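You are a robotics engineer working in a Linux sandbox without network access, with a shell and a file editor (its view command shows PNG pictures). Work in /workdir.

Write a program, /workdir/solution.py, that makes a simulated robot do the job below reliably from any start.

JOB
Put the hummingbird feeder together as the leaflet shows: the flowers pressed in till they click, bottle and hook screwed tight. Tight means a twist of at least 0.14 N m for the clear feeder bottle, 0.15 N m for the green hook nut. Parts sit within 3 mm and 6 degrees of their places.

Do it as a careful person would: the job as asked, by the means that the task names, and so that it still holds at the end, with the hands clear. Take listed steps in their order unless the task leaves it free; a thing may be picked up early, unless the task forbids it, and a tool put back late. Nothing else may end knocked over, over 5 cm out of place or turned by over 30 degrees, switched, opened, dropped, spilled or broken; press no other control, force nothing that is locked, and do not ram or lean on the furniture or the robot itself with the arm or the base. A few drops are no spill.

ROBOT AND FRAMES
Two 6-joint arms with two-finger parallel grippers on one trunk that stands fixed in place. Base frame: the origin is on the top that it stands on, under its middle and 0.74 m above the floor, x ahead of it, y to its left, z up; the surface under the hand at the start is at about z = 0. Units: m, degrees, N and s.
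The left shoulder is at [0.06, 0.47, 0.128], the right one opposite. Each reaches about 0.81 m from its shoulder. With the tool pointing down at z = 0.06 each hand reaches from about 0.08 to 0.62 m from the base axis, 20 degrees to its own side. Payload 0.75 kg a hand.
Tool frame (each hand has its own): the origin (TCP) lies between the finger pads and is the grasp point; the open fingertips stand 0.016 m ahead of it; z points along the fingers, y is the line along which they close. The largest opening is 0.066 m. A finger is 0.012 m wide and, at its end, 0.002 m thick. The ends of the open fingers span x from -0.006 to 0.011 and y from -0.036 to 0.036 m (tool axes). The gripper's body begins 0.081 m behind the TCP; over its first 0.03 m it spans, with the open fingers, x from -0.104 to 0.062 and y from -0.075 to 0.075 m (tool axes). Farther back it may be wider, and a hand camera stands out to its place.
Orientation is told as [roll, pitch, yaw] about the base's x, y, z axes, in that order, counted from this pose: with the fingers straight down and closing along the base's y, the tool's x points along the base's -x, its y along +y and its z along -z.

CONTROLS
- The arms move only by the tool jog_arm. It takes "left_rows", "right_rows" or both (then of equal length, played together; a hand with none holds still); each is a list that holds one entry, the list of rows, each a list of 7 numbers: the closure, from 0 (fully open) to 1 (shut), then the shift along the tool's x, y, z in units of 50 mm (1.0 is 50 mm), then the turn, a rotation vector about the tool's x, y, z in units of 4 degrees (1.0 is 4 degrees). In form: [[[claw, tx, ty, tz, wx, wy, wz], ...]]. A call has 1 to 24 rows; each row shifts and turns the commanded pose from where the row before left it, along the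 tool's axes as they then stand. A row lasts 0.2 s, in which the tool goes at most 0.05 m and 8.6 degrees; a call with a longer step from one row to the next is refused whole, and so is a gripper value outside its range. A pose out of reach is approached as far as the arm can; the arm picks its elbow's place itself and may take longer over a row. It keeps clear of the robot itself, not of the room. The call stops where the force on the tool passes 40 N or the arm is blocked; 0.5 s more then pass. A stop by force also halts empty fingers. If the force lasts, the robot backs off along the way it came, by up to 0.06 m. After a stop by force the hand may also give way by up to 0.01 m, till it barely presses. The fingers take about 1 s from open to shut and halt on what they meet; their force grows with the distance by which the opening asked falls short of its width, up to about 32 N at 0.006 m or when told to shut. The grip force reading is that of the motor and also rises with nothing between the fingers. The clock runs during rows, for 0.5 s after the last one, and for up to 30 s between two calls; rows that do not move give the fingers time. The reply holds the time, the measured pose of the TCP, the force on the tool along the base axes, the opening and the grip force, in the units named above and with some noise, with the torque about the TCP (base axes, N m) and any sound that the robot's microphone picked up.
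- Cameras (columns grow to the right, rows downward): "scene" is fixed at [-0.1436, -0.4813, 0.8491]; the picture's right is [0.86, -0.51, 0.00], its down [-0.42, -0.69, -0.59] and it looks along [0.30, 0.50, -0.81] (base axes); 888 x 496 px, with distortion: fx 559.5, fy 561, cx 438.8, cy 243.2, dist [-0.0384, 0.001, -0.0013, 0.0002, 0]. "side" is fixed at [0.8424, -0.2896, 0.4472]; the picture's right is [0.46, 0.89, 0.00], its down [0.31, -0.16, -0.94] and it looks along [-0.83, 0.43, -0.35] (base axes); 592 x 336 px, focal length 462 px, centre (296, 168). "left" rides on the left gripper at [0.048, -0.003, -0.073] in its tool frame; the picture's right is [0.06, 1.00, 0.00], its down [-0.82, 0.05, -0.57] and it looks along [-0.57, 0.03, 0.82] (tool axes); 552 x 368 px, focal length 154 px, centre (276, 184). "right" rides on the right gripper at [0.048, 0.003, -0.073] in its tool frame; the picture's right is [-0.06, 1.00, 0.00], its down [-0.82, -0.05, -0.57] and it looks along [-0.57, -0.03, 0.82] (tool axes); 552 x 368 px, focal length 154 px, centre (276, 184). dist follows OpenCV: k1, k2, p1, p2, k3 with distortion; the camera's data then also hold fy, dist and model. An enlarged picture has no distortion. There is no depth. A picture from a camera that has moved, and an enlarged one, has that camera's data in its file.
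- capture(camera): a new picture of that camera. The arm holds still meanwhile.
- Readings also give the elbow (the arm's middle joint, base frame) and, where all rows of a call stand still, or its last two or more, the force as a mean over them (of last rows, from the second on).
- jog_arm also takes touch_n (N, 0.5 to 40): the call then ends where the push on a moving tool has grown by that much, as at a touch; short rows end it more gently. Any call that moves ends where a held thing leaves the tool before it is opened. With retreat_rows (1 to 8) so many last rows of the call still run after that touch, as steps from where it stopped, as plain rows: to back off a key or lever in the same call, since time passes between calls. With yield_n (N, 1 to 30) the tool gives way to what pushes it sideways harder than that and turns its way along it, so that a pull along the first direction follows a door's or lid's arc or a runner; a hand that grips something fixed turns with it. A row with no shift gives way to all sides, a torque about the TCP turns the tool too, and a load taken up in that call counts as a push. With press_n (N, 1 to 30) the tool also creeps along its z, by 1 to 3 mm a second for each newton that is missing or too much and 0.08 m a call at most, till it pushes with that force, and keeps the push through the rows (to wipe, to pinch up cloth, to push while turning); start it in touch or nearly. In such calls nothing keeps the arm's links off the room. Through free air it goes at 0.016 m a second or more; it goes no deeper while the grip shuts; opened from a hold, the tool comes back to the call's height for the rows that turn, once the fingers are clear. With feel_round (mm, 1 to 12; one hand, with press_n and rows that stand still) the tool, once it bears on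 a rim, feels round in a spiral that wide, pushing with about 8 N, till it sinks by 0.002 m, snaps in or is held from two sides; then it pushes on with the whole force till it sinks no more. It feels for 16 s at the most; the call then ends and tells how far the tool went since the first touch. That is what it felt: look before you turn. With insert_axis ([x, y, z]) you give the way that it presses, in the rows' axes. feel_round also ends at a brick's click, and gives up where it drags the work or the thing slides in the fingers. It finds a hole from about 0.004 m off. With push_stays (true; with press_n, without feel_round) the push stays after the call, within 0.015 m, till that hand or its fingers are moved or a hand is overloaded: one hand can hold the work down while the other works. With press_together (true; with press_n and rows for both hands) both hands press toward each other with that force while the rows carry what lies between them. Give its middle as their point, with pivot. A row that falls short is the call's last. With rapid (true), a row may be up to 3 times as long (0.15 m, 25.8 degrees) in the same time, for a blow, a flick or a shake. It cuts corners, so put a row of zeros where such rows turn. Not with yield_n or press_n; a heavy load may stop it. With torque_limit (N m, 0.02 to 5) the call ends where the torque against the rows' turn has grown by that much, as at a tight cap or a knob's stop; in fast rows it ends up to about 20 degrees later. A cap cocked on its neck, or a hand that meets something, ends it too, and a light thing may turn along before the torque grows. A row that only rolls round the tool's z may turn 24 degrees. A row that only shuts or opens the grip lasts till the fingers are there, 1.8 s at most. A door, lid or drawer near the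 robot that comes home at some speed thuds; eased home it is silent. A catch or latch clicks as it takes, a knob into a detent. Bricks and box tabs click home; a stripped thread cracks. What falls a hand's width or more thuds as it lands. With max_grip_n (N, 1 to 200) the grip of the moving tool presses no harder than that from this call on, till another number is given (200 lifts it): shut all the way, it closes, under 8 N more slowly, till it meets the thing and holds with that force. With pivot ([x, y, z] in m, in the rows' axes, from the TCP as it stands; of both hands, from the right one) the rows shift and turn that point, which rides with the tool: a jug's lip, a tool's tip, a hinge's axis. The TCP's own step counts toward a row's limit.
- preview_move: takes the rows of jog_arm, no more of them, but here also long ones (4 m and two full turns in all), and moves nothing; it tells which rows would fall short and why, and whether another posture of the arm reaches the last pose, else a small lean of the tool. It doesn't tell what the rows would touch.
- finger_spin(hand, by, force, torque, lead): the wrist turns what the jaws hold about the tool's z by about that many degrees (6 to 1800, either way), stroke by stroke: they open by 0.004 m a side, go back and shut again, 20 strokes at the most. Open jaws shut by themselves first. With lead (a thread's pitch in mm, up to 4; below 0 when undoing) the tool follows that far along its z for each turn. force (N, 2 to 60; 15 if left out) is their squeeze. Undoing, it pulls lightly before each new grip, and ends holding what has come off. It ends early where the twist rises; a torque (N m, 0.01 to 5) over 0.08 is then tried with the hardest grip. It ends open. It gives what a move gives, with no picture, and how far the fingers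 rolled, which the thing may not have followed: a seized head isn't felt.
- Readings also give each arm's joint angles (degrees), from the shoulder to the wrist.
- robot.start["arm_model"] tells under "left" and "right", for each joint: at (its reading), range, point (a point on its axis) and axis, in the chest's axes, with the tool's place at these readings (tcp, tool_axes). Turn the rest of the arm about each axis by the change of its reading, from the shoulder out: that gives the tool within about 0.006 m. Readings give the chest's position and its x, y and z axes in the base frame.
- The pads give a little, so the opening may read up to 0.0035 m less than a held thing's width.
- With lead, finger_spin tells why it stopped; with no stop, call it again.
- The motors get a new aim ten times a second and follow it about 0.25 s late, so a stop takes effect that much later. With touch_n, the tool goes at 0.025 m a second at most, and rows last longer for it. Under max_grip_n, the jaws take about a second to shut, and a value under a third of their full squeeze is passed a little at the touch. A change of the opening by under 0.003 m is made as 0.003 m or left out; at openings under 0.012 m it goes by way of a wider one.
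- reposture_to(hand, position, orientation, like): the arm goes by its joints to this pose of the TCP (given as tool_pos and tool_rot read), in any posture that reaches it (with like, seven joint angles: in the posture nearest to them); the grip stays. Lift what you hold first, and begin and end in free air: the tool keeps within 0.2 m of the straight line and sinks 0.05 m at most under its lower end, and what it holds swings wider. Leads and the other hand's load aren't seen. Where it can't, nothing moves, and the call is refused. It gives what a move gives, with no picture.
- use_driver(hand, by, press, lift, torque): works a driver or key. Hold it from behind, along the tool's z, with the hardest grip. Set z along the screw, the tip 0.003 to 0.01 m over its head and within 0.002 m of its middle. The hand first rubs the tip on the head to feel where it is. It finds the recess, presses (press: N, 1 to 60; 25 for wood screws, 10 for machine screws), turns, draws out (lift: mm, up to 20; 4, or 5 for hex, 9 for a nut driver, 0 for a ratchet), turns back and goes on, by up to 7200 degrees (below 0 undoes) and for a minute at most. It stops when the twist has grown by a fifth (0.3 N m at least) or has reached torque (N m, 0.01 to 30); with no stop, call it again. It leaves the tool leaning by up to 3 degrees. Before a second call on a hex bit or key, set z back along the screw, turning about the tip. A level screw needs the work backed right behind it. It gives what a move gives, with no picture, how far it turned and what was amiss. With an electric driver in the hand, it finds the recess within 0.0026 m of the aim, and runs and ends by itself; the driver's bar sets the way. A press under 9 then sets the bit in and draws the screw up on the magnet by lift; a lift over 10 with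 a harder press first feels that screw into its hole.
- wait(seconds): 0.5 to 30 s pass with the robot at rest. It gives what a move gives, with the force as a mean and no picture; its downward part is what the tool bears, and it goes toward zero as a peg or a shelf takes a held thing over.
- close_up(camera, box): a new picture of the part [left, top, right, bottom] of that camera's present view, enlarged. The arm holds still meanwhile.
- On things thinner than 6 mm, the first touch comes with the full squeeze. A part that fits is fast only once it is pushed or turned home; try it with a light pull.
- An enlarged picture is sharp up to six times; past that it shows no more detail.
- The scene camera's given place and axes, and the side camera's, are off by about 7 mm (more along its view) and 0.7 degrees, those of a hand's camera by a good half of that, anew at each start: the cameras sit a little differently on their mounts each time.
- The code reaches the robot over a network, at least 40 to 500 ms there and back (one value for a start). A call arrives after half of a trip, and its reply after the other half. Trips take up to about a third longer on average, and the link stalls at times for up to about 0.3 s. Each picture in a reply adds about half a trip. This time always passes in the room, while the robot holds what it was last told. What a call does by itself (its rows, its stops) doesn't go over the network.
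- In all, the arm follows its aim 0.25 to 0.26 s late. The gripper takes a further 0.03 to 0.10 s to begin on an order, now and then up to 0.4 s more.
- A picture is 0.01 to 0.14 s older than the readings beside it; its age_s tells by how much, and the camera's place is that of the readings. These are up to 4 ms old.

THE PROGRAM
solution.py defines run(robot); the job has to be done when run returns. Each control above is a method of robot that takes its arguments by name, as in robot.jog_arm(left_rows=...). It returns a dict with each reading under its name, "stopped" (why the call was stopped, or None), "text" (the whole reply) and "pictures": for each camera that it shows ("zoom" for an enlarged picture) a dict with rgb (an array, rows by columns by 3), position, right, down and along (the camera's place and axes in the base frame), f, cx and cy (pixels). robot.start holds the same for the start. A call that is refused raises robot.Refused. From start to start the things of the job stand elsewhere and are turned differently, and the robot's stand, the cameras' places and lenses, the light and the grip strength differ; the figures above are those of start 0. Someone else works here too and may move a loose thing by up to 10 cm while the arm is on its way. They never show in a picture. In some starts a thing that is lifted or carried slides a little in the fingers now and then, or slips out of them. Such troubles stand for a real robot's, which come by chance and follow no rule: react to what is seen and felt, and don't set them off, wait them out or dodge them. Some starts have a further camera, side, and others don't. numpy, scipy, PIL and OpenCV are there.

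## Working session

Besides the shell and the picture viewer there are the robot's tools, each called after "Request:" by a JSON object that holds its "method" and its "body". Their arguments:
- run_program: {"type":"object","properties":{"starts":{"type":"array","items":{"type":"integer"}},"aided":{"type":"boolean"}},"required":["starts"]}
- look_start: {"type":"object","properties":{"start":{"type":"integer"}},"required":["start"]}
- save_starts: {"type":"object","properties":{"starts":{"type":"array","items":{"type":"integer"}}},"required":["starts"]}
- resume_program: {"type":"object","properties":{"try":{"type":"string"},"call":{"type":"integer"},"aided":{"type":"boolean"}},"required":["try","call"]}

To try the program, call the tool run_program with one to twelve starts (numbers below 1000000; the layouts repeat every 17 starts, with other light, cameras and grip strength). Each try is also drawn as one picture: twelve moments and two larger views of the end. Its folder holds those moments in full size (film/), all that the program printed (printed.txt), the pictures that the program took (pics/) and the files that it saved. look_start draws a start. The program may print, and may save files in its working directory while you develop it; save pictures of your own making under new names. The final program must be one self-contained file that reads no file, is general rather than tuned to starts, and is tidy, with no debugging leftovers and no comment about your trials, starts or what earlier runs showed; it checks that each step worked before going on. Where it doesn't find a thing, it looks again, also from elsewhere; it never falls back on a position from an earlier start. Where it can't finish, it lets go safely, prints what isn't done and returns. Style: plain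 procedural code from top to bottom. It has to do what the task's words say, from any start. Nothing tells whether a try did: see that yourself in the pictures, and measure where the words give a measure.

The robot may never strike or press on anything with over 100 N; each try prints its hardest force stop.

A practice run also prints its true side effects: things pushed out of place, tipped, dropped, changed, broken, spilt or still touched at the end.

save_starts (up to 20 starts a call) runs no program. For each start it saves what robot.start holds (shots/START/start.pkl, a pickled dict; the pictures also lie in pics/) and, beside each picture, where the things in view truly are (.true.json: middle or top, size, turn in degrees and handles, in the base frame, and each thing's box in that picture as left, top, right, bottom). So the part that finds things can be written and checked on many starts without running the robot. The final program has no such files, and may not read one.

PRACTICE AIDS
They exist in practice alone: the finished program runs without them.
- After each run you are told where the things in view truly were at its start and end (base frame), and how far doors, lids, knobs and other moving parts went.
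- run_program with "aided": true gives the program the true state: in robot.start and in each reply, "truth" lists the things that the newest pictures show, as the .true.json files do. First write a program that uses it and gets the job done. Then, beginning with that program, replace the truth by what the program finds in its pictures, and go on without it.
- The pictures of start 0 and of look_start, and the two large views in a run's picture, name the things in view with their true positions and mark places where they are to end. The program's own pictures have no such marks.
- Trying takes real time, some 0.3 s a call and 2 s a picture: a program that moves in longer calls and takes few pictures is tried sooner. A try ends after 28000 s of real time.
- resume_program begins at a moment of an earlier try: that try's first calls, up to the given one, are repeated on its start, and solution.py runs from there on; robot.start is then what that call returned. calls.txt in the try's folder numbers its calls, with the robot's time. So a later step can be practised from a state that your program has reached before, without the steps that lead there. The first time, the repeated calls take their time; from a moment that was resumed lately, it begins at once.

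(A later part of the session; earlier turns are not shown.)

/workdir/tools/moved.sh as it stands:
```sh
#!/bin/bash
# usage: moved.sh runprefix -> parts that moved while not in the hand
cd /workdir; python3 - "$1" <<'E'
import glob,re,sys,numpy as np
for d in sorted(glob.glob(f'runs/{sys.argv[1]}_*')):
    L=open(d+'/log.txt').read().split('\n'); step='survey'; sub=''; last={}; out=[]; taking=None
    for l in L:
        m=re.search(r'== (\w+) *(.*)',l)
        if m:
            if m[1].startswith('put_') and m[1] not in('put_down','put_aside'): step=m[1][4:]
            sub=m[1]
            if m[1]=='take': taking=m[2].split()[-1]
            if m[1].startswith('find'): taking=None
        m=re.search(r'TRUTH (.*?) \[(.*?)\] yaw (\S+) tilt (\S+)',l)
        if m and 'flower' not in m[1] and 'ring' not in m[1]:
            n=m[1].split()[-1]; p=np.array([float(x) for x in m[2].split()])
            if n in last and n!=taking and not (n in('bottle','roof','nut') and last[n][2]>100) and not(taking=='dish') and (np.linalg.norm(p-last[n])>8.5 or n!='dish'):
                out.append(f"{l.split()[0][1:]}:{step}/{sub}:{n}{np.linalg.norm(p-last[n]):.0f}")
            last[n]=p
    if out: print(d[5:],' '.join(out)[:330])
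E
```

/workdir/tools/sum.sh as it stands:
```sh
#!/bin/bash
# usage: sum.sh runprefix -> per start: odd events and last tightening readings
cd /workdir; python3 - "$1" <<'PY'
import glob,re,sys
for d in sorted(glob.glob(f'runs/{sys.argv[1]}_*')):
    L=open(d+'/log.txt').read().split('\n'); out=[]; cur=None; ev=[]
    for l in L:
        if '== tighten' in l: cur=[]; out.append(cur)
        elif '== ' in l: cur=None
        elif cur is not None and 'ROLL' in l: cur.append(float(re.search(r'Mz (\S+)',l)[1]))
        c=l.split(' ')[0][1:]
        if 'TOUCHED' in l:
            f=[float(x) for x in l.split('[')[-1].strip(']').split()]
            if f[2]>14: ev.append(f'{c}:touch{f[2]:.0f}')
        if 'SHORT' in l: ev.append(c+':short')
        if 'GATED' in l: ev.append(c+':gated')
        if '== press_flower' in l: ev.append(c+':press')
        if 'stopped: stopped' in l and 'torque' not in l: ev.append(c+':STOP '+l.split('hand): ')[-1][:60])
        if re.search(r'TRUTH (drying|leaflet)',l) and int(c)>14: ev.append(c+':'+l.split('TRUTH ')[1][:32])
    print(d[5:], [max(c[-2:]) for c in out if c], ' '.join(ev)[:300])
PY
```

Request:
{"method": "run_program", "body": {"starts": [206,210,148,149,150,151,152,153,154,155,156,157], "aided": true}}

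```text
start 206: the program ran to its end; ended at 830 s after 541 calls; force stops 0; side effects: none; picture: runs/045_start206/film.png
truly, at the start (base frame, m): red feeder dish middle [0.147, 0.049, 0.02], turned -66.0 degrees; green perch ring middle [0.046, 0.259, 0.006], turned -74.0 degrees; red feeder roof middle [0.239, 0.283, 0.017], turned -106.0 degrees; yellow feeder flower middle [0.005, -0.187, 0.019], turned -89.0 degrees; yellow feeder flower middle [0.005, -0.247, 0.019], turned -89.0 degrees; yellow feeder flower middle [0.065, -0.186, 0.019], turned -89.0 degrees; yellow feeder flower middle [0.065, -0.246, 0.019], turned -89.0 degrees; clear feeder bottle middle [0.036, -0.316, 0.086], turned -89.0 degrees; green hook nut middle [0.133, -0.066, 0.026], turned -118.0 degrees; leaflet middle [0.455, 0.188, 0.133], turned -85.0 degrees; drying board middle [0.035, -0.251, 0.009], turned -89.0 degrees
truly, at the end (base frame, m): red feeder dish middle [0.138, 0.018, 0.02], turned -77.0 degrees; green perch ring middle [0.138, 0.017, 0.012], turned -78.0 degrees; red feeder roof middle [0.139, 0.018, 0.159], turned -140.0 degrees; yellow feeder flower middle [0.158, 0.05, 0.036], turned -120.0 degrees; yellow feeder flower middle [0.104, 0.038, 0.036], turned -149.0 degrees; yellow feeder flower middle [0.171, -0.004, 0.036], turned -103.0 degrees; yellow feeder flower middle [0.117, -0.016, 0.036], turned -104.0 degrees; clear feeder bottle middle [0.138, 0.018, 0.108], turned -152.0 degrees; green hook nut middle [0.138, 0.018, 0.202], turned 1.0 degrees; leaflet middle [0.455, 0.188, 0.133], turned -85.0 degrees; drying board middle [0.036, -0.251, 0.009], turned -90.0 degrees
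The feeder is put together.
calls 541 views 139 clock 830.0

start 210: the program ran to its end; ended at 1006 s after 599 calls; force stops 0; side effects: none; picture: runs/045_start210/film.png
truly, at the start (base frame, m): red feeder dish middle [0.148, 0.104, 0.02], turned 94.0 degrees; green perch ring middle [0.206, -0.135, 0.006], turned 110.0 degrees; red feeder roof middle [0.024, -0.123, 0.017], turned 90.0 degrees; yellow feeder flower middle [0.195, 0.227, 0.019], turned 64.0 degrees; yellow feeder flower middle [0.221, 0.281, 0.019], turned 64.0 degrees; yellow feeder flower middle [0.141, 0.254, 0.019], turned 64.0 degrees; yellow feeder flower middle [0.168, 0.308, 0.019], turned 64.0 degrees; clear feeder bottle middle [0.225, 0.356, 0.086], turned 64.0 degrees; green hook nut middle [0.066, 0.219, 0.026], turned 77.0 degrees; drying board middle [0.196, 0.298, 0.009], turned 64.0 degrees
truly, at the end (base frame, m): red feeder dish middle [0.153, 0.124, 0.02], turned 74.0 degrees; green perch ring middle [0.152, 0.123, 0.012], turned -106.0 degrees; red feeder roof middle [0.153, 0.125, 0.159], turned 70.0 degrees; yellow feeder flower middle [0.135, 0.158, 0.036], turned 27.0 degrees; yellow feeder flower middle [0.188, 0.143, 0.036], turned 16.0 degrees; yellow feeder flower middle [0.119, 0.105, 0.036], turned 26.0 degrees; yellow feeder flower middle [0.172, 0.09, 0.036], turned 56.0 degrees; clear feeder bottle middle [0.153, 0.124, 0.108], turned 6.0 degrees; green hook nut middle [0.153, 0.124, 0.202], turned -167.0 degrees; drying board middle [0.198, 0.301, 0.009], turned 64.0 degrees
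Trouble: the nut did not get tight.
The feeder is put together.
calls 599 views 136 clock 1006.1

start 148: the program ran to its end; ended at 782 s after 506 calls; force stops 0; side effects: none; picture: runs/045_start148/film.png
truly, at the start (base frame, m): red feeder dish middle [0.137, 0.058, 0.02], turned -62.0 degrees; green perch ring middle [0.035, 0.28, 0.006], turned -63.0 degrees; red feeder roof middle [0.231, 0.254, 0.017], turned -87.0 degrees; yellow feeder flower middle [0.043, -0.099, 0.019], turned -118.0 degrees; yellow feeder flower middle [0.015, -0.152, 0.019], turned -118.0 degrees; yellow feeder flower middle [0.096, -0.127, 0.019], turned -118.0 degrees; yellow feeder flower middle [0.068, -0.18, 0.019], turned -118.0 degrees; clear feeder bottle middle [0.01, -0.227, 0.086], turned -118.0 degrees; green hook nut middle [0.27, -0.091, 0.026], turned -118.0 degrees; leaflet middle [0.412, 0.262, 0.133], turned -91.0 degrees; drying board middle [0.04, -0.17, 0.009], turned -118.0 degrees
truly, at the end (base frame, m): red feeder dish middle [0.146, 0.02, 0.02], turned -68.0 degrees; green perch ring middle [0.146, 0.021, 0.012], turned -68.0 degrees; red feeder roof middle [0.146, 0.021, 0.159], turned -123.0 degrees; yellow feeder flower middle [0.11, 0.035, 0.036], turned -138.0 degrees; yellow feeder flower middle [0.13, -0.017, 0.036], turned -138.0 degrees; yellow feeder flower middle [0.161, 0.055, 0.036], turned -135.0 degrees; yellow feeder flower middle [0.181, 0.004, 0.036], turned -138.0 degrees; clear feeder bottle middle [0.146, 0.02, 0.108], turned -155.0 degrees; green hook nut middle [0.146, 0.02, 0.202], turned -99.0 degrees; leaflet middle [0.412, 0.262, 0.133], turned -91.0 degrees; drying board middle [0.041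, -0.169, 0.009], turned -118.0 degrees
The feeder is put together.
calls 506 views 136 clock 782.2

start 149: the program ran to its end; ended at 752 s after 518 calls; force stops 0; side effects: none; picture: runs/045_start149/film.png
truly, at the start (base frame, m): red feeder dish middle [0.166, 0.007, 0.02], turned -78.0 degrees; green perch ring middle [0.039, 0.28, 0.006], turned -73.0 degrees; red feeder roof middle [0.22, 0.24, 0.017], turned -90.0 degrees; yellow feeder flower middle [0.045, -0.174, 0.019], turned -111.0 degrees; yellow feeder flower middle [0.023, -0.229, 0.019], turned -111.0 degrees; yellow feeder flower middle [0.101, -0.195, 0.019], turned -111.0 degrees; yellow feeder flower middle [0.079, -0.251, 0.019], turned -111.0 degrees; clear feeder bottle middle [0.026, -0.305, 0.086], turned -111.0 degrees; green hook nut middle [0.213, -0.095, 0.026], turned -86.0 degrees; leaflet middle [0.396, 0.167, 0.133], turned -91.0 degrees; drying board middle [0.05, -0.244, 0.009], turned -111.0 degrees
truly, at the end (base frame, m): red feeder dish middle [0.17, 0.005, 0.02], turned -83.0 degrees; green perch ring middle [0.169, 0.005, 0.012], turned -83.0 degrees; red feeder roof middle [0.17, 0.005, 0.159], turned -99.0 degrees; yellow feeder flower middle [0.2, -0.02, 0.036], turned -138.0 degrees; yellow feeder flower middle [0.193, 0.035, 0.036], turned -130.0 degrees; yellow feeder flower middle [0.146, -0.027, 0.036], turned -110.0 degrees; yellow feeder flower middle [0.139, 0.028, 0.036], turned -110.0 degrees; clear feeder bottle middle [0.17, 0.005, 0.108], turned -155.0 degrees; green hook nut middle [0.17, 0.004, 0.202], turned 74.0 degrees; leaflet middle [0.396, 0.167, 0.133], turned -91.0 degrees; drying board middle [0.049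, -0.243, 0.009], turned -110.0 degrees
The feeder is put together.
calls 518 views 128 clock 752.2

start 150: the program ran to its end; ended at 911 s after 602 calls; force stops 0; side effects: none; picture: runs/045_start150/film.png
truly, at the start (base frame, m): red feeder dish middle [0.138, 0.033, 0.02], turned -96.0 degrees; green perch ring middle [0.044, 0.272, 0.006], turned -71.0 degrees; red feeder roof middle [0.255, 0.271, 0.017], turned -53.0 degrees; yellow feeder flower middle [0.025, -0.187, 0.019], turned -82.0 degrees; yellow feeder flower middle [0.033, -0.247, 0.019], turned -82.0 degrees; yellow feeder flower middle [0.084, -0.179, 0.019], turned -82.0 degrees; yellow feeder flower middle [0.092, -0.239, 0.019], turned -82.0 degrees; clear feeder bottle middle [0.072, -0.311, 0.086], turned -82.0 degrees; green hook nut middle [0.281, 0.0, 0.026], turned -59.0 degrees; leaflet middle [0.471, 0.283, 0.133], turned -92.0 degrees; drying board middle [0.063, -0.247, 0.009], turned -82.0 degrees
truly, at the end (base frame, m): red feeder dish middle [0.151, 0.014, 0.02], turned -96.0 degrees; green perch ring middle [0.15, 0.014, 0.012], turned -97.0 degrees; red feeder roof middle [0.151, 0.013, 0.159], turned -82.0 degrees; yellow feeder flower middle [0.126, 0.043, 0.036], turned -76.0 degrees; yellow feeder flower middle [0.18, 0.038, 0.036], turned -150.0 degrees; yellow feeder flower middle [0.12, -0.011, 0.036], turned -154.0 degrees; yellow feeder flower middle [0.175, -0.018, 0.036], turned -108.0 degrees; clear feeder bottle middle [0.151, 0.014, 0.108], turned -134.0 degrees; green hook nut middle [0.151, 0.013, 0.202], turned 29.0 degrees; leaflet middle [0.471, 0.283, 0.133], turned -92.0 degrees; drying board middle [0.063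, -0.246, 0.009], turned -82.0 degrees
The feeder is put together.
calls 602 views 155 clock 911.2

start 151: the program ran to its end; ended at 852 s after 503 calls; force stops 0; side effects: none; picture: runs/045_start151/film.png
truly, at the start (base frame, m): red feeder dish middle [0.142, 0.049, 0.02], turned -101.0 degrees; green perch ring middle [0.032, 0.241, 0.006], turned -72.0 degrees; red feeder roof middle [0.234, 0.206, 0.017], turned -95.0 degrees; yellow feeder flower middle [0.05, -0.174, 0.019], turned -83.0 degrees; yellow feeder flower middle [0.057, -0.234, 0.019], turned -83.0 degrees; yellow feeder flower middle [0.109, -0.167, 0.019], turned -83.0 degrees; yellow feeder flower middle [0.116, -0.227, 0.019], turned -83.0 degrees; clear feeder bottle middle [0.094, -0.299, 0.086], turned -83.0 degrees; green hook nut middle [0.247, -0.156, 0.026], turned -109.0 degrees; leaflet middle [0.466, 0.207, 0.133], turned -86.0 degrees; drying board middle [0.087, -0.235, 0.009], turned -83.0 degrees
truly, at the end (base frame, m): red feeder dish middle [0.159, 0.018, 0.02], turned -109.0 degrees; green perch ring middle [0.16, 0.018, 0.012], turned -18.0 degrees; red feeder roof middle [0.159, 0.018, 0.159], turned -114.0 degrees; yellow feeder flower middle [0.124, 0.0, 0.036], turned -92.0 degrees; yellow feeder flower middle [0.142, 0.052, 0.036], turned -105.0 degrees; yellow feeder flower middle [0.177, -0.018, 0.036], turned -91.0 degrees; yellow feeder flower middle [0.195, 0.034, 0.036], turned -49.0 degrees; clear feeder bottle middle [0.159, 0.018, 0.108], turned -91.0 degrees; green hook nut middle [0.159, 0.017, 0.202], turned 50.0 degrees; leaflet middle [0.466, 0.207, 0.133], turned -86.0 degrees; drying board middle [0.087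, -0.236, 0.009], turned -83.0 degrees
The feeder is put together.
calls 503 views 131 clock 851.7

start 152: the program ran to its end; ended at 781 s after 523 calls; force stops 0; side effects: none; picture: runs/045_start152/film.png
truly, at the start (base frame, m): red feeder dish middle [0.175, 0.052, 0.02], turned -72.0 degrees; green perch ring middle [0.041, 0.277, 0.006], turned -65.0 degrees; red feeder roof middle [0.239, 0.239, 0.017], turned -103.0 degrees; yellow feeder flower middle [0.021, -0.122, 0.019], turned -87.0 degrees; yellow feeder flower middle [0.024, -0.182, 0.019], turned -87.0 degrees; yellow feeder flower middle [0.081, -0.119, 0.019], turned -87.0 degrees; yellow feeder flower middle [0.084, -0.179, 0.019], turned -87.0 degrees; clear feeder bottle middle [0.057, -0.25, 0.086], turned -87.0 degrees; green hook nut middle [0.201, -0.174, 0.026], turned -122.0 degrees; leaflet middle [0.435, 0.145, 0.133], turned -92.0 degrees; drying board middle [0.054, -0.185, 0.009], turned -87.0 degrees
truly, at the end (base frame, m): red feeder dish middle [0.186, 0.006, 0.02], turned -66.0 degrees; green perch ring middle [0.185, 0.006, 0.012], turned -67.0 degrees; red feeder roof middle [0.186, 0.005, 0.159], turned -132.0 degrees; yellow feeder flower middle [0.2, 0.041, 0.036], turned -107.0 degrees; yellow feeder flower middle [0.149, 0.019, 0.036], turned -139.0 degrees; yellow feeder flower middle [0.221, -0.009, 0.036], turned -138.0 degrees; yellow feeder flower middle [0.171, -0.032, 0.036], turned -94.0 degrees; clear feeder bottle middle [0.186, 0.006, 0.108], turned -83.0 degrees; green hook nut middle [0.186, 0.005, 0.202], turned 42.0 degrees; leaflet middle [0.435, 0.145, 0.133], turned -92.0 degrees; drying board middle [0.052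, -0.186, 0.009], turned -88.0 degrees
The feeder is put together.
calls 523 views 125 clock 780.8

start 153: the program ran to its end; ended at 815 s after 475 calls; force stops 0; side effects: none; picture: runs/045_start153/film.png
truly, at the start (base frame, m): red feeder dish middle [0.17, 0.015, 0.02], turned -99.0 degrees; green perch ring middle [0.043, 0.22, 0.006], turned -77.0 degrees; red feeder roof middle [0.229, 0.209, 0.017], turned -92.0 degrees; yellow feeder flower middle [0.016, -0.122, 0.019], turned -85.0 degrees; yellow feeder flower middle [0.021, -0.182, 0.019], turned -85.0 degrees; yellow feeder flower middle [0.075, -0.117, 0.019], turned -85.0 degrees; yellow feeder flower middle [0.081, -0.177, 0.019], turned -85.0 degrees; clear feeder bottle middle [0.057, -0.248, 0.086], turned -85.0 degrees; green hook nut middle [0.15, -0.093, 0.026], turned -113.0 degrees; leaflet middle [0.449, 0.256, 0.133], turned -80.0 degrees; drying board middle [0.051, -0.183, 0.009], turned -85.0 degrees
truly, at the end (base frame, m): red feeder dish middle [0.173, 0.008, 0.02], turned -115.0 degrees; green perch ring middle [0.173, 0.007, 0.012], turned -115.0 degrees; red feeder roof middle [0.173, 0.008, 0.159], turned -97.0 degrees; yellow feeder flower middle [0.209, 0.021, 0.036], turned -158.0 degrees; yellow feeder flower middle [0.16, 0.044, 0.036], turned -68.0 degrees; yellow feeder flower middle [0.187, -0.029, 0.036], turned -96.0 degrees; yellow feeder flower middle [0.136, -0.006, 0.036], turned -112.0 degrees; clear feeder bottle middle [0.173, 0.008, 0.108], turned -102.0 degrees; green hook nut middle [0.173, 0.008, 0.202], turned 15.0 degrees; leaflet middle [0.449, 0.256, 0.133], turned -80.0 degrees; drying board middle [0.051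, -0.184, 0.009], turned -85.0 degrees
The feeder is put together.
calls 475 views 123 clock 815.3

start 154: the program ran to its end; ended at 835 s after 462 calls; force stops 0; side effects: none; picture: runs/045_start154/film.png
truly, at the start (base frame, m): red feeder dish middle [0.168, -0.068, 0.02], turned -108.0 degrees; green perch ring middle [0.031, 0.204, 0.006], turned -67.0 degrees; red feeder roof middle [0.226, 0.152, 0.017], turned -92.0 degrees; yellow feeder flower middle [0.075, -0.194, 0.019], turned -93.0 degrees; yellow feeder flower middle [0.072, -0.254, 0.019], turned -93.0 degrees; yellow feeder flower middle [0.135, -0.197, 0.019], turned -93.0 degrees; yellow feeder flower middle [0.132, -0.257, 0.019], turned -93.0 degrees; clear feeder bottle middle [0.098, -0.324, 0.086], turned -93.0 degrees; green hook nut middle [0.271, -0.211, 0.026], turned -69.0 degrees; leaflet middle [0.413, 0.161, 0.133], turned -86.0 degrees; drying board middle [0.102, -0.259, 0.009], turned -93.0 degrees
truly, at the end (base frame, m): red feeder dish middle [0.169, -0.072, 0.02], turned -118.0 degrees; green perch ring middle [0.17, -0.072, 0.012], turned -28.0 degrees; red feeder roof middle [0.169, -0.072, 0.159], turned -89.0 degrees; yellow feeder flower middle [0.206, -0.061, 0.036], turned -127.0 degrees; yellow feeder flower middle [0.158, -0.036, 0.036], turned -101.0 degrees; yellow feeder flower middle [0.18, -0.11, 0.036], turned -145.0 degrees; yellow feeder flower middle [0.132, -0.084, 0.036], turned -87.0 degrees; clear feeder bottle middle [0.169, -0.072, 0.108], turned -104.0 degrees; green hook nut middle [0.169, -0.072, 0.202], turned -6.0 degrees; leaflet middle [0.413, 0.161, 0.133], turned -86.0 degrees; drying board middle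 [0.101, -0.259, 0.009], turned -94.0 degrees
The feeder is put together.
calls 462 views 118 clock 835.0

start 155: the program ran to its end; ended at 812 s after 502 calls; force stops 0; side effects: none; picture: runs/045_start155/film.png
truly, at the start (base frame, m): red feeder dish middle [0.147, 0.049, 0.02], turned -66.0 degrees; green perch ring middle [0.046, 0.259, 0.006], turned -74.0 degrees; red feeder roof middle [0.239, 0.283, 0.017], turned -106.0 degrees; yellow feeder flower middle [0.005, -0.187, 0.019], turned -89.0 degrees; yellow feeder flower middle [0.005, -0.247, 0.019], turned -89.0 degrees; yellow feeder flower middle [0.065, -0.186, 0.019], turned -89.0 degrees; yellow feeder flower middle [0.065, -0.246, 0.019], turned -89.0 degrees; clear feeder bottle middle [0.036, -0.316, 0.086], turned -89.0 degrees; green hook nut middle [0.133, -0.066, 0.026], turned -118.0 degrees; leaflet middle [0.455, 0.188, 0.133], turned -85.0 degrees; drying board middle [0.035, -0.251, 0.009], turned -89.0 degrees
truly, at the end (base frame, m): red feeder dish middle [0.142, 0.018, 0.02], turned -91.0 degrees; green perch ring middle [0.142, 0.019, 0.012], turned -89.0 degrees; red feeder roof middle [0.143, 0.017, 0.159], turned -153.0 degrees; yellow feeder flower middle [0.17, 0.044, 0.036], turned -131.0 degrees; yellow feeder flower middle [0.115, 0.046, 0.036], turned -163.0 degrees; yellow feeder flower middle [0.169, -0.011, 0.036], turned -118.0 degrees; yellow feeder flower middle [0.114, -0.01, 0.036], turned -118.0 degrees; clear feeder bottle middle [0.142, 0.018, 0.108], turned -167.0 degrees; green hook nut middle [0.142, 0.018, 0.202], turned -12.0 degrees; leaflet middle [0.455, 0.188, 0.133], turned -85.0 degrees; drying board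 middle [0.036, -0.252, 0.009], turned -90.0 degrees
Trouble: the ring is no longer where it stood.
The feeder is put together.
calls 502 views 137 clock 811.7

start 156: the program ran to its end; ended at 814 s after 529 calls; force stops 0; side effects: none; picture: runs/045_start156/film.png
truly, at the start (base frame, m): red feeder dish middle [0.161, 0.043, 0.02], turned -57.0 degrees; green perch ring middle [0.073, 0.274, 0.006], turned -90.0 degrees; red feeder roof middle [0.266, 0.251, 0.017], turned -89.0 degrees; yellow feeder flower middle [0.008, -0.168, 0.019], turned -84.0 degrees; yellow feeder flower middle [0.014, -0.228, 0.019], turned -84.0 degrees; yellow feeder flower middle [0.068, -0.162, 0.019], turned -84.0 degrees; yellow feeder flower middle [0.074, -0.222, 0.019], turned -84.0 degrees; clear feeder bottle middle [0.051, -0.293, 0.086], turned -84.0 degrees; green hook nut middle [0.196, -0.111, 0.026], turned -83.0 degrees; leaflet middle [0.471, 0.346, 0.133], turned -86.0 degrees; drying board middle [0.045, -0.229, 0.009], turned -84.0 degrees
truly, at the end (base frame, m): red feeder dish middle [0.154, 0.017, 0.02], turned -65.0 degrees; green perch ring middle [0.154, 0.017, 0.012], turned 25.0 degrees; red feeder roof middle [0.154, 0.016, 0.159], turned -124.0 degrees; yellow feeder flower middle [0.167, 0.053, 0.036], turned -102.0 degrees; yellow feeder flower middle [0.19, 0.003, 0.036], turned -137.0 degrees; yellow feeder flower middle [0.117, 0.029, 0.036], turned -92.0 degrees; yellow feeder flower middle [0.14, -0.021, 0.036], turned -108.0 degrees; clear feeder bottle middle [0.154, 0.017, 0.108], turned -129.0 degrees; green hook nut middle [0.154, 0.017, 0.202], turned 75.0 degrees; leaflet middle [0.471,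 0.346, 0.133], turned -86.0 degrees; drying board middle [0.044, -0.228, 0.009], turned -84.0 degrees
The feeder is put together.
calls 529 views 138 clock 813.8

start 157: the program ran to its end; ended at 816 s after 545 calls; force stops 0; side effects: none; picture: runs/045_start157/film.png
truly, at the start (base frame, m): red feeder dish middle [0.154, 0.058, 0.02], turned -67.0 degrees; green perch ring middle [0.066, 0.266, 0.006], turned -82.0 degrees; red feeder roof middle [0.25, 0.218, 0.017], turned -97.0 degrees; yellow feeder flower middle [0.017, -0.204, 0.019], turned -65.0 degrees; yellow feeder flower middle [0.042, -0.258, 0.019], turned -65.0 degrees; yellow feeder flower middle [0.071, -0.178, 0.019], turned -65.0 degrees; yellow feeder flower middle [0.097, -0.232, 0.019], turned -65.0 degrees; clear feeder bottle middle [0.099, -0.308, 0.086], turned -65.0 degrees; green hook nut middle [0.074, -0.107, 0.026], turned -109.0 degrees; leaflet middle [0.48, 0.265, 0.133], turned -84.0 degrees
truly, at the end (base frame, m): red feeder dish middle [0.155, 0.014, 0.02], turned -76.0 degrees; green perch ring middle [0.156, 0.014, 0.012], turned -76.0 degrees; red feeder roof middle [0.155, 0.014, 0.159], turned -125.0 degrees; yellow feeder flower middle [0.188, -0.007, 0.036], turned -119.0 degrees; yellow feeder flower middle [0.135, -0.02, 0.036], turned -88.0 degrees; yellow feeder flower middle [0.175, 0.047, 0.036], turned -89.0 degrees; yellow feeder flower middle [0.122, 0.033, 0.036], turned -103.0 degrees; clear feeder bottle middle [0.155, 0.014, 0.108], turned -95.0 degrees; green hook nut middle [0.155, 0.014, 0.202], turned 33.0 degrees; leaflet middle [0.48, 0.265, 0.133], turned -84.0 degrees; drying board middle [0.071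, -0.252, 0.009], turned -62.0 degrees
The feeder is put together.
calls 545 views 135 clock 816.2
```

```bash
cd /workdir; tools/sum.sh 045; tools/moved.sh 045; python3 tools/misses.py 045; n=$(grep -n "== tighten" runs/045_start210/log.txt | sed -n 2p | cut -d: -f1); sed -n "$((n-22)),\$p" runs/045_start210/log.txt | grep -v " fit " | cut -c1-128 | sed 's/| tau.*//' | head -110
```

```text
045_start148 [0.26, 0.27] 
045_start149 [0.26, 0.27] 
045_start150 [0.25, 0.24] 
045_start151 [0.28, 0.26] 
045_start152 [0.22, 0.24] 
045_start153 [0.26, 0.26] 
045_start154 [0.25, 0.27] 37:touch17
045_start155 [0.24, 0.27] 
045_start156 [0.26, 0.26] 
045_start157 [0.25, 0.29] 
045_start206 [0.25, 0.27] 
045_start210 [0.25, 0.06, 0.27] 
045_start151 498:nut/let_go:dish14
045_start154 432:nut/regrip:dish11 434:nut/regrip:dish13 437:nut/regrip:dish9
045_start210 498:nut/regrip:dish24 502:nut/regrip:dish24
flower [ 0 32  7]
nut [ 0 10  1]
bottle [ 0 10  1]
miss pairs 5 rms 1.85 1.11 slope -0.3 median slope -0.31
creep pairs 65 rms 0.6 0.44 slope 0.06 median slope 0.09
[506 822s]    TRUTH yellow feeder flower [128. 154.  36.] yaw 40.0 tilt 0
[506 822s]    TRUTH yellow feeder flower [183. 151.  36.] yaw 30.0 tilt 0
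[506 822s]    TRUTH yellow feeder flower [126.  99.  36.] yaw 39.0 tilt 0
[506 822s]    TRUTH yellow feeder flower [180.  96.  36.] yaw 70.0 tilt 0
[506 822s]    TRUTH clear feeder bottle [154. 125. 108.] yaw 21.0 tilt 0
[506 822s]    TRUTH green hook nut [154. 125. 207.] yaw -112.0 tilt 0
[506 822s]    sink:ease went 2.4 -0.8 -0.2 tilt 0.5 F -0 -0 -0 Mz 0.02 | play -0.20 0.05 -0.11 -0.03 0.10 -0.08 
[507 822s]    SLIDE nut False [0. 0. 0.] [0. 0. 0.] w 0.0 check_both
[508 822s]    OFF [ 0.2 -1.   1.1] rel tilt 0.7 offsets [ 0.  -0.3  0.3  5.   0.1  1.2]
[508 822s] == regrip left
[511 829s]    sink:ROLL 23/-23  went 0.8 0.7 0.2 tilt 0.2 F 0 -2 0 Mz -0.02 | play -0.08 -0.74 0.23 0.06 0.10 -0.03 
[512 831s]    trim True 1 [-1.1 -2.8 -0.1] -> [ 0.1 -1.2 -0.2]
[513 832s]    TRUTH yellow feeder flower [134. 158.  36.] yaw 30.0 tilt 0
[513 832s]    TRUTH yellow feeder flower [188. 145.  36.] yaw 19.0 tilt 0
[513 832s]    TRUTH yellow feeder flower [175.  92.  36.] yaw 59.0 tilt 0
[513 832s] == tighten left
[514 835s]    sink:bear went 0.0 -1.1 -0.3 tilt 0.1 F 0 1 13 Mz 0.00 | play -0.10 1.01 1.02 0.06 0.28 -0.05 
[515 837s]    sink:bear went -0.2 -0.0 -0.1 tilt 0.1 F 0 -1 23 Mz -0.02 | play -0.09 1.52 1.73 -0.10 0.47 0.07 
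[516 839s]    sink:ROLL 4/-3  went 0.0 0.1 -0.1 tilt 0.1 F 0 -1 24 Mz 0.02 | play -0.06 1.51 1.73 -0.14 0.43 -0.50 
[517 841s]    sink:ROLL 4/-4  went -0.0 0.0 -0.1 tilt 0.1 F 1 -2 24 Mz 0.05 | play -0.09 1.50 1.72 -0.08 0.43 -0.45 
[518 842s]    sink:ROLL 4/-4  went 0.1 0.1 -0.0 tilt 0.1 F 1 -2 25 Mz 0.05 | play -0.08 1.56 1.64 -0.06 0.52 -0.75 
[519 844s]    sink:ROLL 4/-4  went -0.0 -0.0 0.0 tilt 0.1 F 1 -2 25 Mz 0.02 | play -0.08 1.51 1.70 -0.07 0.43 -0.56 
[520 846s]    sink:ROLL 4/-4  went -0.0 0.0 -0.0 tilt 0.0 F 0 -2 22 Mz 0.03 | play -0.10 1.52 1.69 -0.03 0.45 -0.59 
[521 848s]    sink:ROLL 4/-4  went 0.0 -0.0 -0.1 tilt 0.0 F 1 -2 24 Mz 0.03 | play -0.07 1.52 1.67 -0.08 0.47 -0.78 
[522 850s]    sink:ROLL 4/-4  went 0.0 -0.0 0.0 tilt 0.0 F 1 -0 21 Mz 0.02 | play -0.06 1.52 1.67 -0.10 0.47 -0.98 
[523 851s]    sink:bear went -0.1 0.1 -0.0 tilt 0.0 F 1 -2 25 Mz -0.01 | play -0.05 1.66 1.97 -0.22 0.52 -0.29 
[524 853s]    sink:ROLL 4/-4  went 0.1 0.3 -0.2 tilt 0.1 F 1 -3 26 Mz 0.04 | play -0.07 1.73 1.84 -0.12 0.62 -0.34 
[525 855s]    sink:ROLL 4/-4  went 0.0 -0.0 0.0 tilt 0.1 F 1 -3 27 Mz 0.05 | play -0.03 1.73 1.84 -0.20 0.61 -0.41 
[526 856s]    sink:bear went 0.0 0.1 -0.0 tilt 0.0 F 0 -2 25 Mz 0.07 | play 0.00 1.56 1.58 -0.28 0.70 -0.30 
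[527 858s]    sink:ROLL 4/-4  went -0.0 0.0 -0.0 tilt 0.0 F 0 -2 22 Mz 0.04 | play -0.02 1.57 1.57 -0.24 0.71 -0.64 
[528 860s]    sink:ROLL 4/-4  went -0.1 0.1 -0.1 tilt 0.1 F 1 -3 23 Mz -0.02 | play -0.03 1.53 1.59 -0.24 0.64 -0.57 
[529 862s]    sink:ROLL 4/-4  went 0.0 -0.0 0.0 tilt 0.0 F 1 -2 22 Mz 0.05 | play -0.03 1.53 1.60 -0.24 0.63 -0.67 
[530 864s]    sink:ROLL 4/-4  went -0.1 0.0 -0.0 tilt 0.0 F 1 -2 22 Mz 0.04 | play -0.05 1.55 1.58 -0.23 0.65 -0.60 
[531 865s]    sink:ROLL 4/-4  went -0.0 0.0 -0.0 tilt 0.0 F 1 -1 22 Mz 0.03 | play -0.07 1.55 1.57 -0.20 0.66 -0.73 
[532 867s]    TRUTH yellow feeder flower [121. 106.  36.] yaw 29.0 tilt 0
[532 867s]    sink:ROLL 4/-4  went -0.1 0.1 -0.1 tilt 0.0 F 0 -2 23 Mz 0.05 | play -0.07 1.55 1.56 -0.22 0.64 -0.74 
[533 869s]    sink:ROLL 4/-4  went -0.1 0.0 0.0 tilt 0.0 F 1 -2 23 Mz 0.04 | play -0.08 1.54 1.57 -0.22 0.60 -0.66 
[534 871s]    sink:ROLL 4/-4  went -0.1 0.0 -0.0 tilt 0.1 F 0 -2 23 Mz 0.05 | play -0.12 1.51 1.60 -0.19 0.55 -0.90 
[535 873s]    sink:ROLL 4/-4  went -0.4 0.1 0.0 tilt 0.1 F 0 -3 23 Mz 0.04 | play -0.16 1.58 1.52 -0.21 0.61 -0.74 
[536 875s]    sink:ROLL 4/-4  went -0.1 0.0 -0.0 tilt 0.1 F 0 -2 22 Mz 0.05 | play -0.19 1.53 1.57 -0.19 0.52 -0.57 
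[537 876s]    sink:ROLL 4/-4  went -0.1 -0.0 0.0 tilt 0.0 F 0 -1 21 Mz 0.06 | play -0.18 1.51 1.60 -0.22 0.47 -0.56 
[538 878s]    sink:bear went 0.1 0.1 -0.0 tilt 0.0 F 0 -2 25 Mz 0.05 | play -0.26 1.67 1.77 -0.29 0.43 -0.44 
[539 880s]    sink:ROLL 4/-4  went -0.1 0.0 -0.1 tilt 0.1 F -0 -1 24 Mz 0.02 | play -0.28 1.64 1.79 -0.28 0.38 -0.65 
[540 882s]    sink:ROLL 4/-4  went -0.1 0.1 -0.0 tilt 0.0 F 0 -2 26 Mz 0.03 | play -0.30 1.64 1.79 -0.26 0.35 -0.67 
[541 883s]    sink:ROLL 4/-4  went 0.0 -0.0 0.0 tilt 0.0 F -0 -3 27 Mz 0.06 | play -0.28 1.65 1.78 -0.30 0.36 -0.53 
[542 885s]    sink:bear went 0.3 0.1 0.1 tilt 0.1 F -1 -1 23 Mz 0.04 | play -0.39 1.51 1.53 -0.24 0.31 -0.46 
[543 887s]    sink:ease went -0.0 -0.4 0.1 tilt 0.0 F -1 2 1 Mz 0.02 | play -0.17 -0.05 0.08 0.02 -0.13 -0.21 
[543 887s] == let_go left
[544 889s]    TRUTH red feeder roof [161. 132. 162.] yaw 75.0 tilt 3
[544 889s]    TRUTH clear feeder bottle [159. 130. 111.] yaw 10.0 tilt 3
[544 889s]    TRUTH green hook nut [164. 134. 209.] yaw 124.0 tilt 3
[545 891s]    TRUTH red feeder roof [153. 124. 159.] yaw 76.0 tilt 0
[545 891s]    TRUTH clear feeder bottle [153. 123. 108.] yaw 12.0 tilt 0
[545 891s]    TRUTH green hook nut [153. 123. 206.] yaw 126.0 tilt 0
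[545 891s] !! TROUBLE in put_nut the nut did not get tight
[545 891s] == recover 
[545 891s] == get_clear 
[546 892s] == put_nut 
[547 892s]    INSPECT nut (array([-0.2, -0.7,  3.6]), 0.2)
[547 892s] == regrip left
[550 899s]    sink:ROLL -146/146  went -0.3 0.4 -2.2 tilt 0.2 F -0 0 1 Mz -0.05 | play 0.03 0.77 -0.08 -0.04 0.15 0.15 
[555 906s]    trim False 5 [0.5 0.6 1.9] -> [-0.1 -1.  -2.9]
[557 911s]    sink:bear went -0.6 -0.4 -0.5 tilt 0.1 F -1 0 13 Mz 0.04 | play -0.15 1.12 0.46 -0.12 0.02 0.05 
[558 917s]   CALL jog_arm {'torque_limit': 0.08} stopped: None F [0.6, -1.7, 12.0] M [-0.07, 0.18, 0.05] w 0.0238 | 
[558 917s]    sink:ROLL 130/-129  went 1.1 -1.3 -0.8 tilt 0.0 F 0 -2 12 Mz 0.05 | play -0.02 0.83 0.66 -0.14 0.08 -0.57 
[559 922s]   CALL jog_arm {'torque_limit': 0.08} stopped: None F [-2.6, 0.9, 10.8] M [-0.12, 0.13, 0.02] w 0.0238 | 
[559 922s]    sink:ROLL 130/-130  went -1.9 0.1 -1.1 tilt 0.4 F -1 1 9 Mz 0.02 | play -0.19 0.72 0.58 -0.32 -0.00 -0.42 
[560 926s]   CALL jog_arm {'torque_limit': 0.08} stopped: None F [-0.6, 1.3, 12.6] M [0.09, 0.18, 0.05] w 0.0238 | 
[560 926s]    sink:ROLL 75/-75  went 0.8 0.8 -0.2 tilt 0.2 F -1 1 12 Mz 0.05 | play -0.08 0.73 0.53 -0.27 -0.08 -0.43 
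[561 928s]    sink:ease went 0.2 -0.1 -0.0 tilt 0.2 F -0 -1 6 Mz -0.01 | play 0.05 -0.26 0.31 -0.26 -0.21 0.09 
[562 928s]    OFF [-0.4 -0.7  1.4] rel tilt 0.4 offsets [ 0.  -0.3  0.2  5.   0.1  1.2]
[562 928s] == regrip left
[564 936s]    sink:ROLL -335/335  went 0.5 0.4 -0.0 tilt 0.1 F 0 0 -0 Mz -0.02 | play 0.06 -0.18 -0.24 -0.05 0.19 0.45 
[569 943s]    trim False 5 [-1.5 -2.  -2.3] -> [-1.2  0.5  3.4]
[571 946s]    sink:bear went -0.1 0.1 -0.1 tilt 0.1 F -1 -0 7 Mz 0.01 | play 0.08 1.31 0.55 -0.09 0.08 0.18 
[572 948s]    sink:bear went -0.0 -0.0 -0.0 tilt 0.0 F 0 -1 14 Mz 0.05 | play 0.07 1.49 0.81 -0.07 0.01 0.18 
[573 954s]   CALL jog_arm {'torque_limit': 0.08} stopped: None F [-1.6, 0.8, 12.9] M [-0.08, -0.03, 0.02] w 0.0238 | 
[573 954s]    sink:ROLL 130/-130  went -0.8 1.6 -0.9 tilt 0.4 F -1 2 13 Mz 0.02 | play 0.08 1.56 0.55 -0.21 -0.22 -0.25 
[574 959s]   CALL jog_arm {'torque_limit': 0.08} stopped: None F [1.2, 0.1, 9.3] M [-0.05, 0.07, 0.04] w 0.0238 | 
[574 959s]    sink:ROLL 130/-130  went 2.9 -0.3 -0.5 tilt 0.3 F 1 -1 9 Mz 0.04 | play 0.36 1.47 0.57 0.11 0.03 -0.36 
[575 962s]   CALL jog_arm {'torque_limit': 0.08} stopped: stopped in row 12 (left hand): the torque grew by the amount asked; th
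[575 962s]    sink:ROLL 75/-55 STOP went -1.1 -0.6 -0.7 tilt 0.2 F 0 -0 1 Mz -0.07 | play 0.00 0.00 0.00 -0.00 0.00 -0.00 
[576 964s]    sink:ease went 0.1 -0.1 0.0 tilt 0.0 F 0 0 0 Mz -0.04 | play 0.18 -0.11 0.14 -0.00 -0.34 -0.38 
[577 964s]    OFF [-0.5 -0.8 -0.5] rel tilt 0.6 offsets [ 0.  -0.3  0.2  5.   0.1  1.2]
[577 964s] == regrip left
[580 973s]    sink:ROLL -240/240  went -1.6 -0.1 2.2 tilt 0.3 F 0 -0 -1 Mz -0.02 | play 0.04 -0.74 0.05 -0.21 -0.27 -0.09 
[586 981s]    trim False 5 [1.2 0.4 3.4] -> [-0.8 -0.9 -3. ]
[587 983s] == tighten left
[588 986s]    sink:bear went 0.5 -0.7 -0.1 tilt 0.1 F -1 1 10 Mz -0.02 | play 0.15 0.99 1.02 -0.22 0.09 0.11 
[589 988s]    sink:bear went -0.1 0.0 -0.0 tilt 0.0 F -0 0 19 Mz 0.02 | play 0.21 1.45 1.79 -0.28 0.09 0.10 
[590 989s]    sink:bear went 0.0 0.1 -0.1 tilt 0.0 F 0 -1 24 Mz 0.00 | play 0.28 1.64 2.19 -0.34 0.10 0.10 
[591 991s]    sink:ROLL 4/-3  went 0.0 0.1 -0.2 tilt 0.1 F 0 -3 24 Mz 0.16 | play 0.28 1.70 2.09 -0.34 0.20 -1.11 
[592 992s]    sink:ROLL 2/-1  went -0.0 0.1 -0.0 tilt 0.1 F 1 -3 25 Mz 0.25 | play 0.28 1.67 2.12 -0.33 0.13 -1.62 
[593 994s]    sink:ROLL 2/-2  went -0.1 0.1 -0.0 tilt 0.0 F 0 -2 23 Mz 0.27 | play 0.26 1.70 2.09 -0.32 0.14 -1.45 
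[594 997s]    sink:ease went 0.2 -0.1 0.1 tilt 0.1 F -1 2 -0 Mz 0.04 | play 0.16 -0.09 0.14 -0.18 -0.03 0.19 
[594 997s] == let_go left
[597 1000s]    INSPECT nut (array([-0.4, -0.9,  0.6]), 0.4)
```

```bash
cd /workdir && ls && cat tools/build.sh && wc -l src/* && diff -r src backup/src_044 && echo same
```

```text
__pycache__
backup
pics
runs
shots
solution.py
src
start0
tools
#!/bin/bash
# usage: tools/build.sh [extra files...]  (src/*.py + extras -> solution.py)
cd /workdir; cat src/[0-9]*.py "$@" > solution.py; python3 -m py_compile solution.py && echo built $(wc -l < solution.py)
  106 src/00_head.py
  116 src/10_models.py
  299 src/20_vision.py
  277 src/30_motion.py
  108 src/40_eye.py
  210 src/50_plan.py
  222 src/60_find.py
  357 src/65_handle.py
  353 src/70_steps.py
 2048 total
same
```

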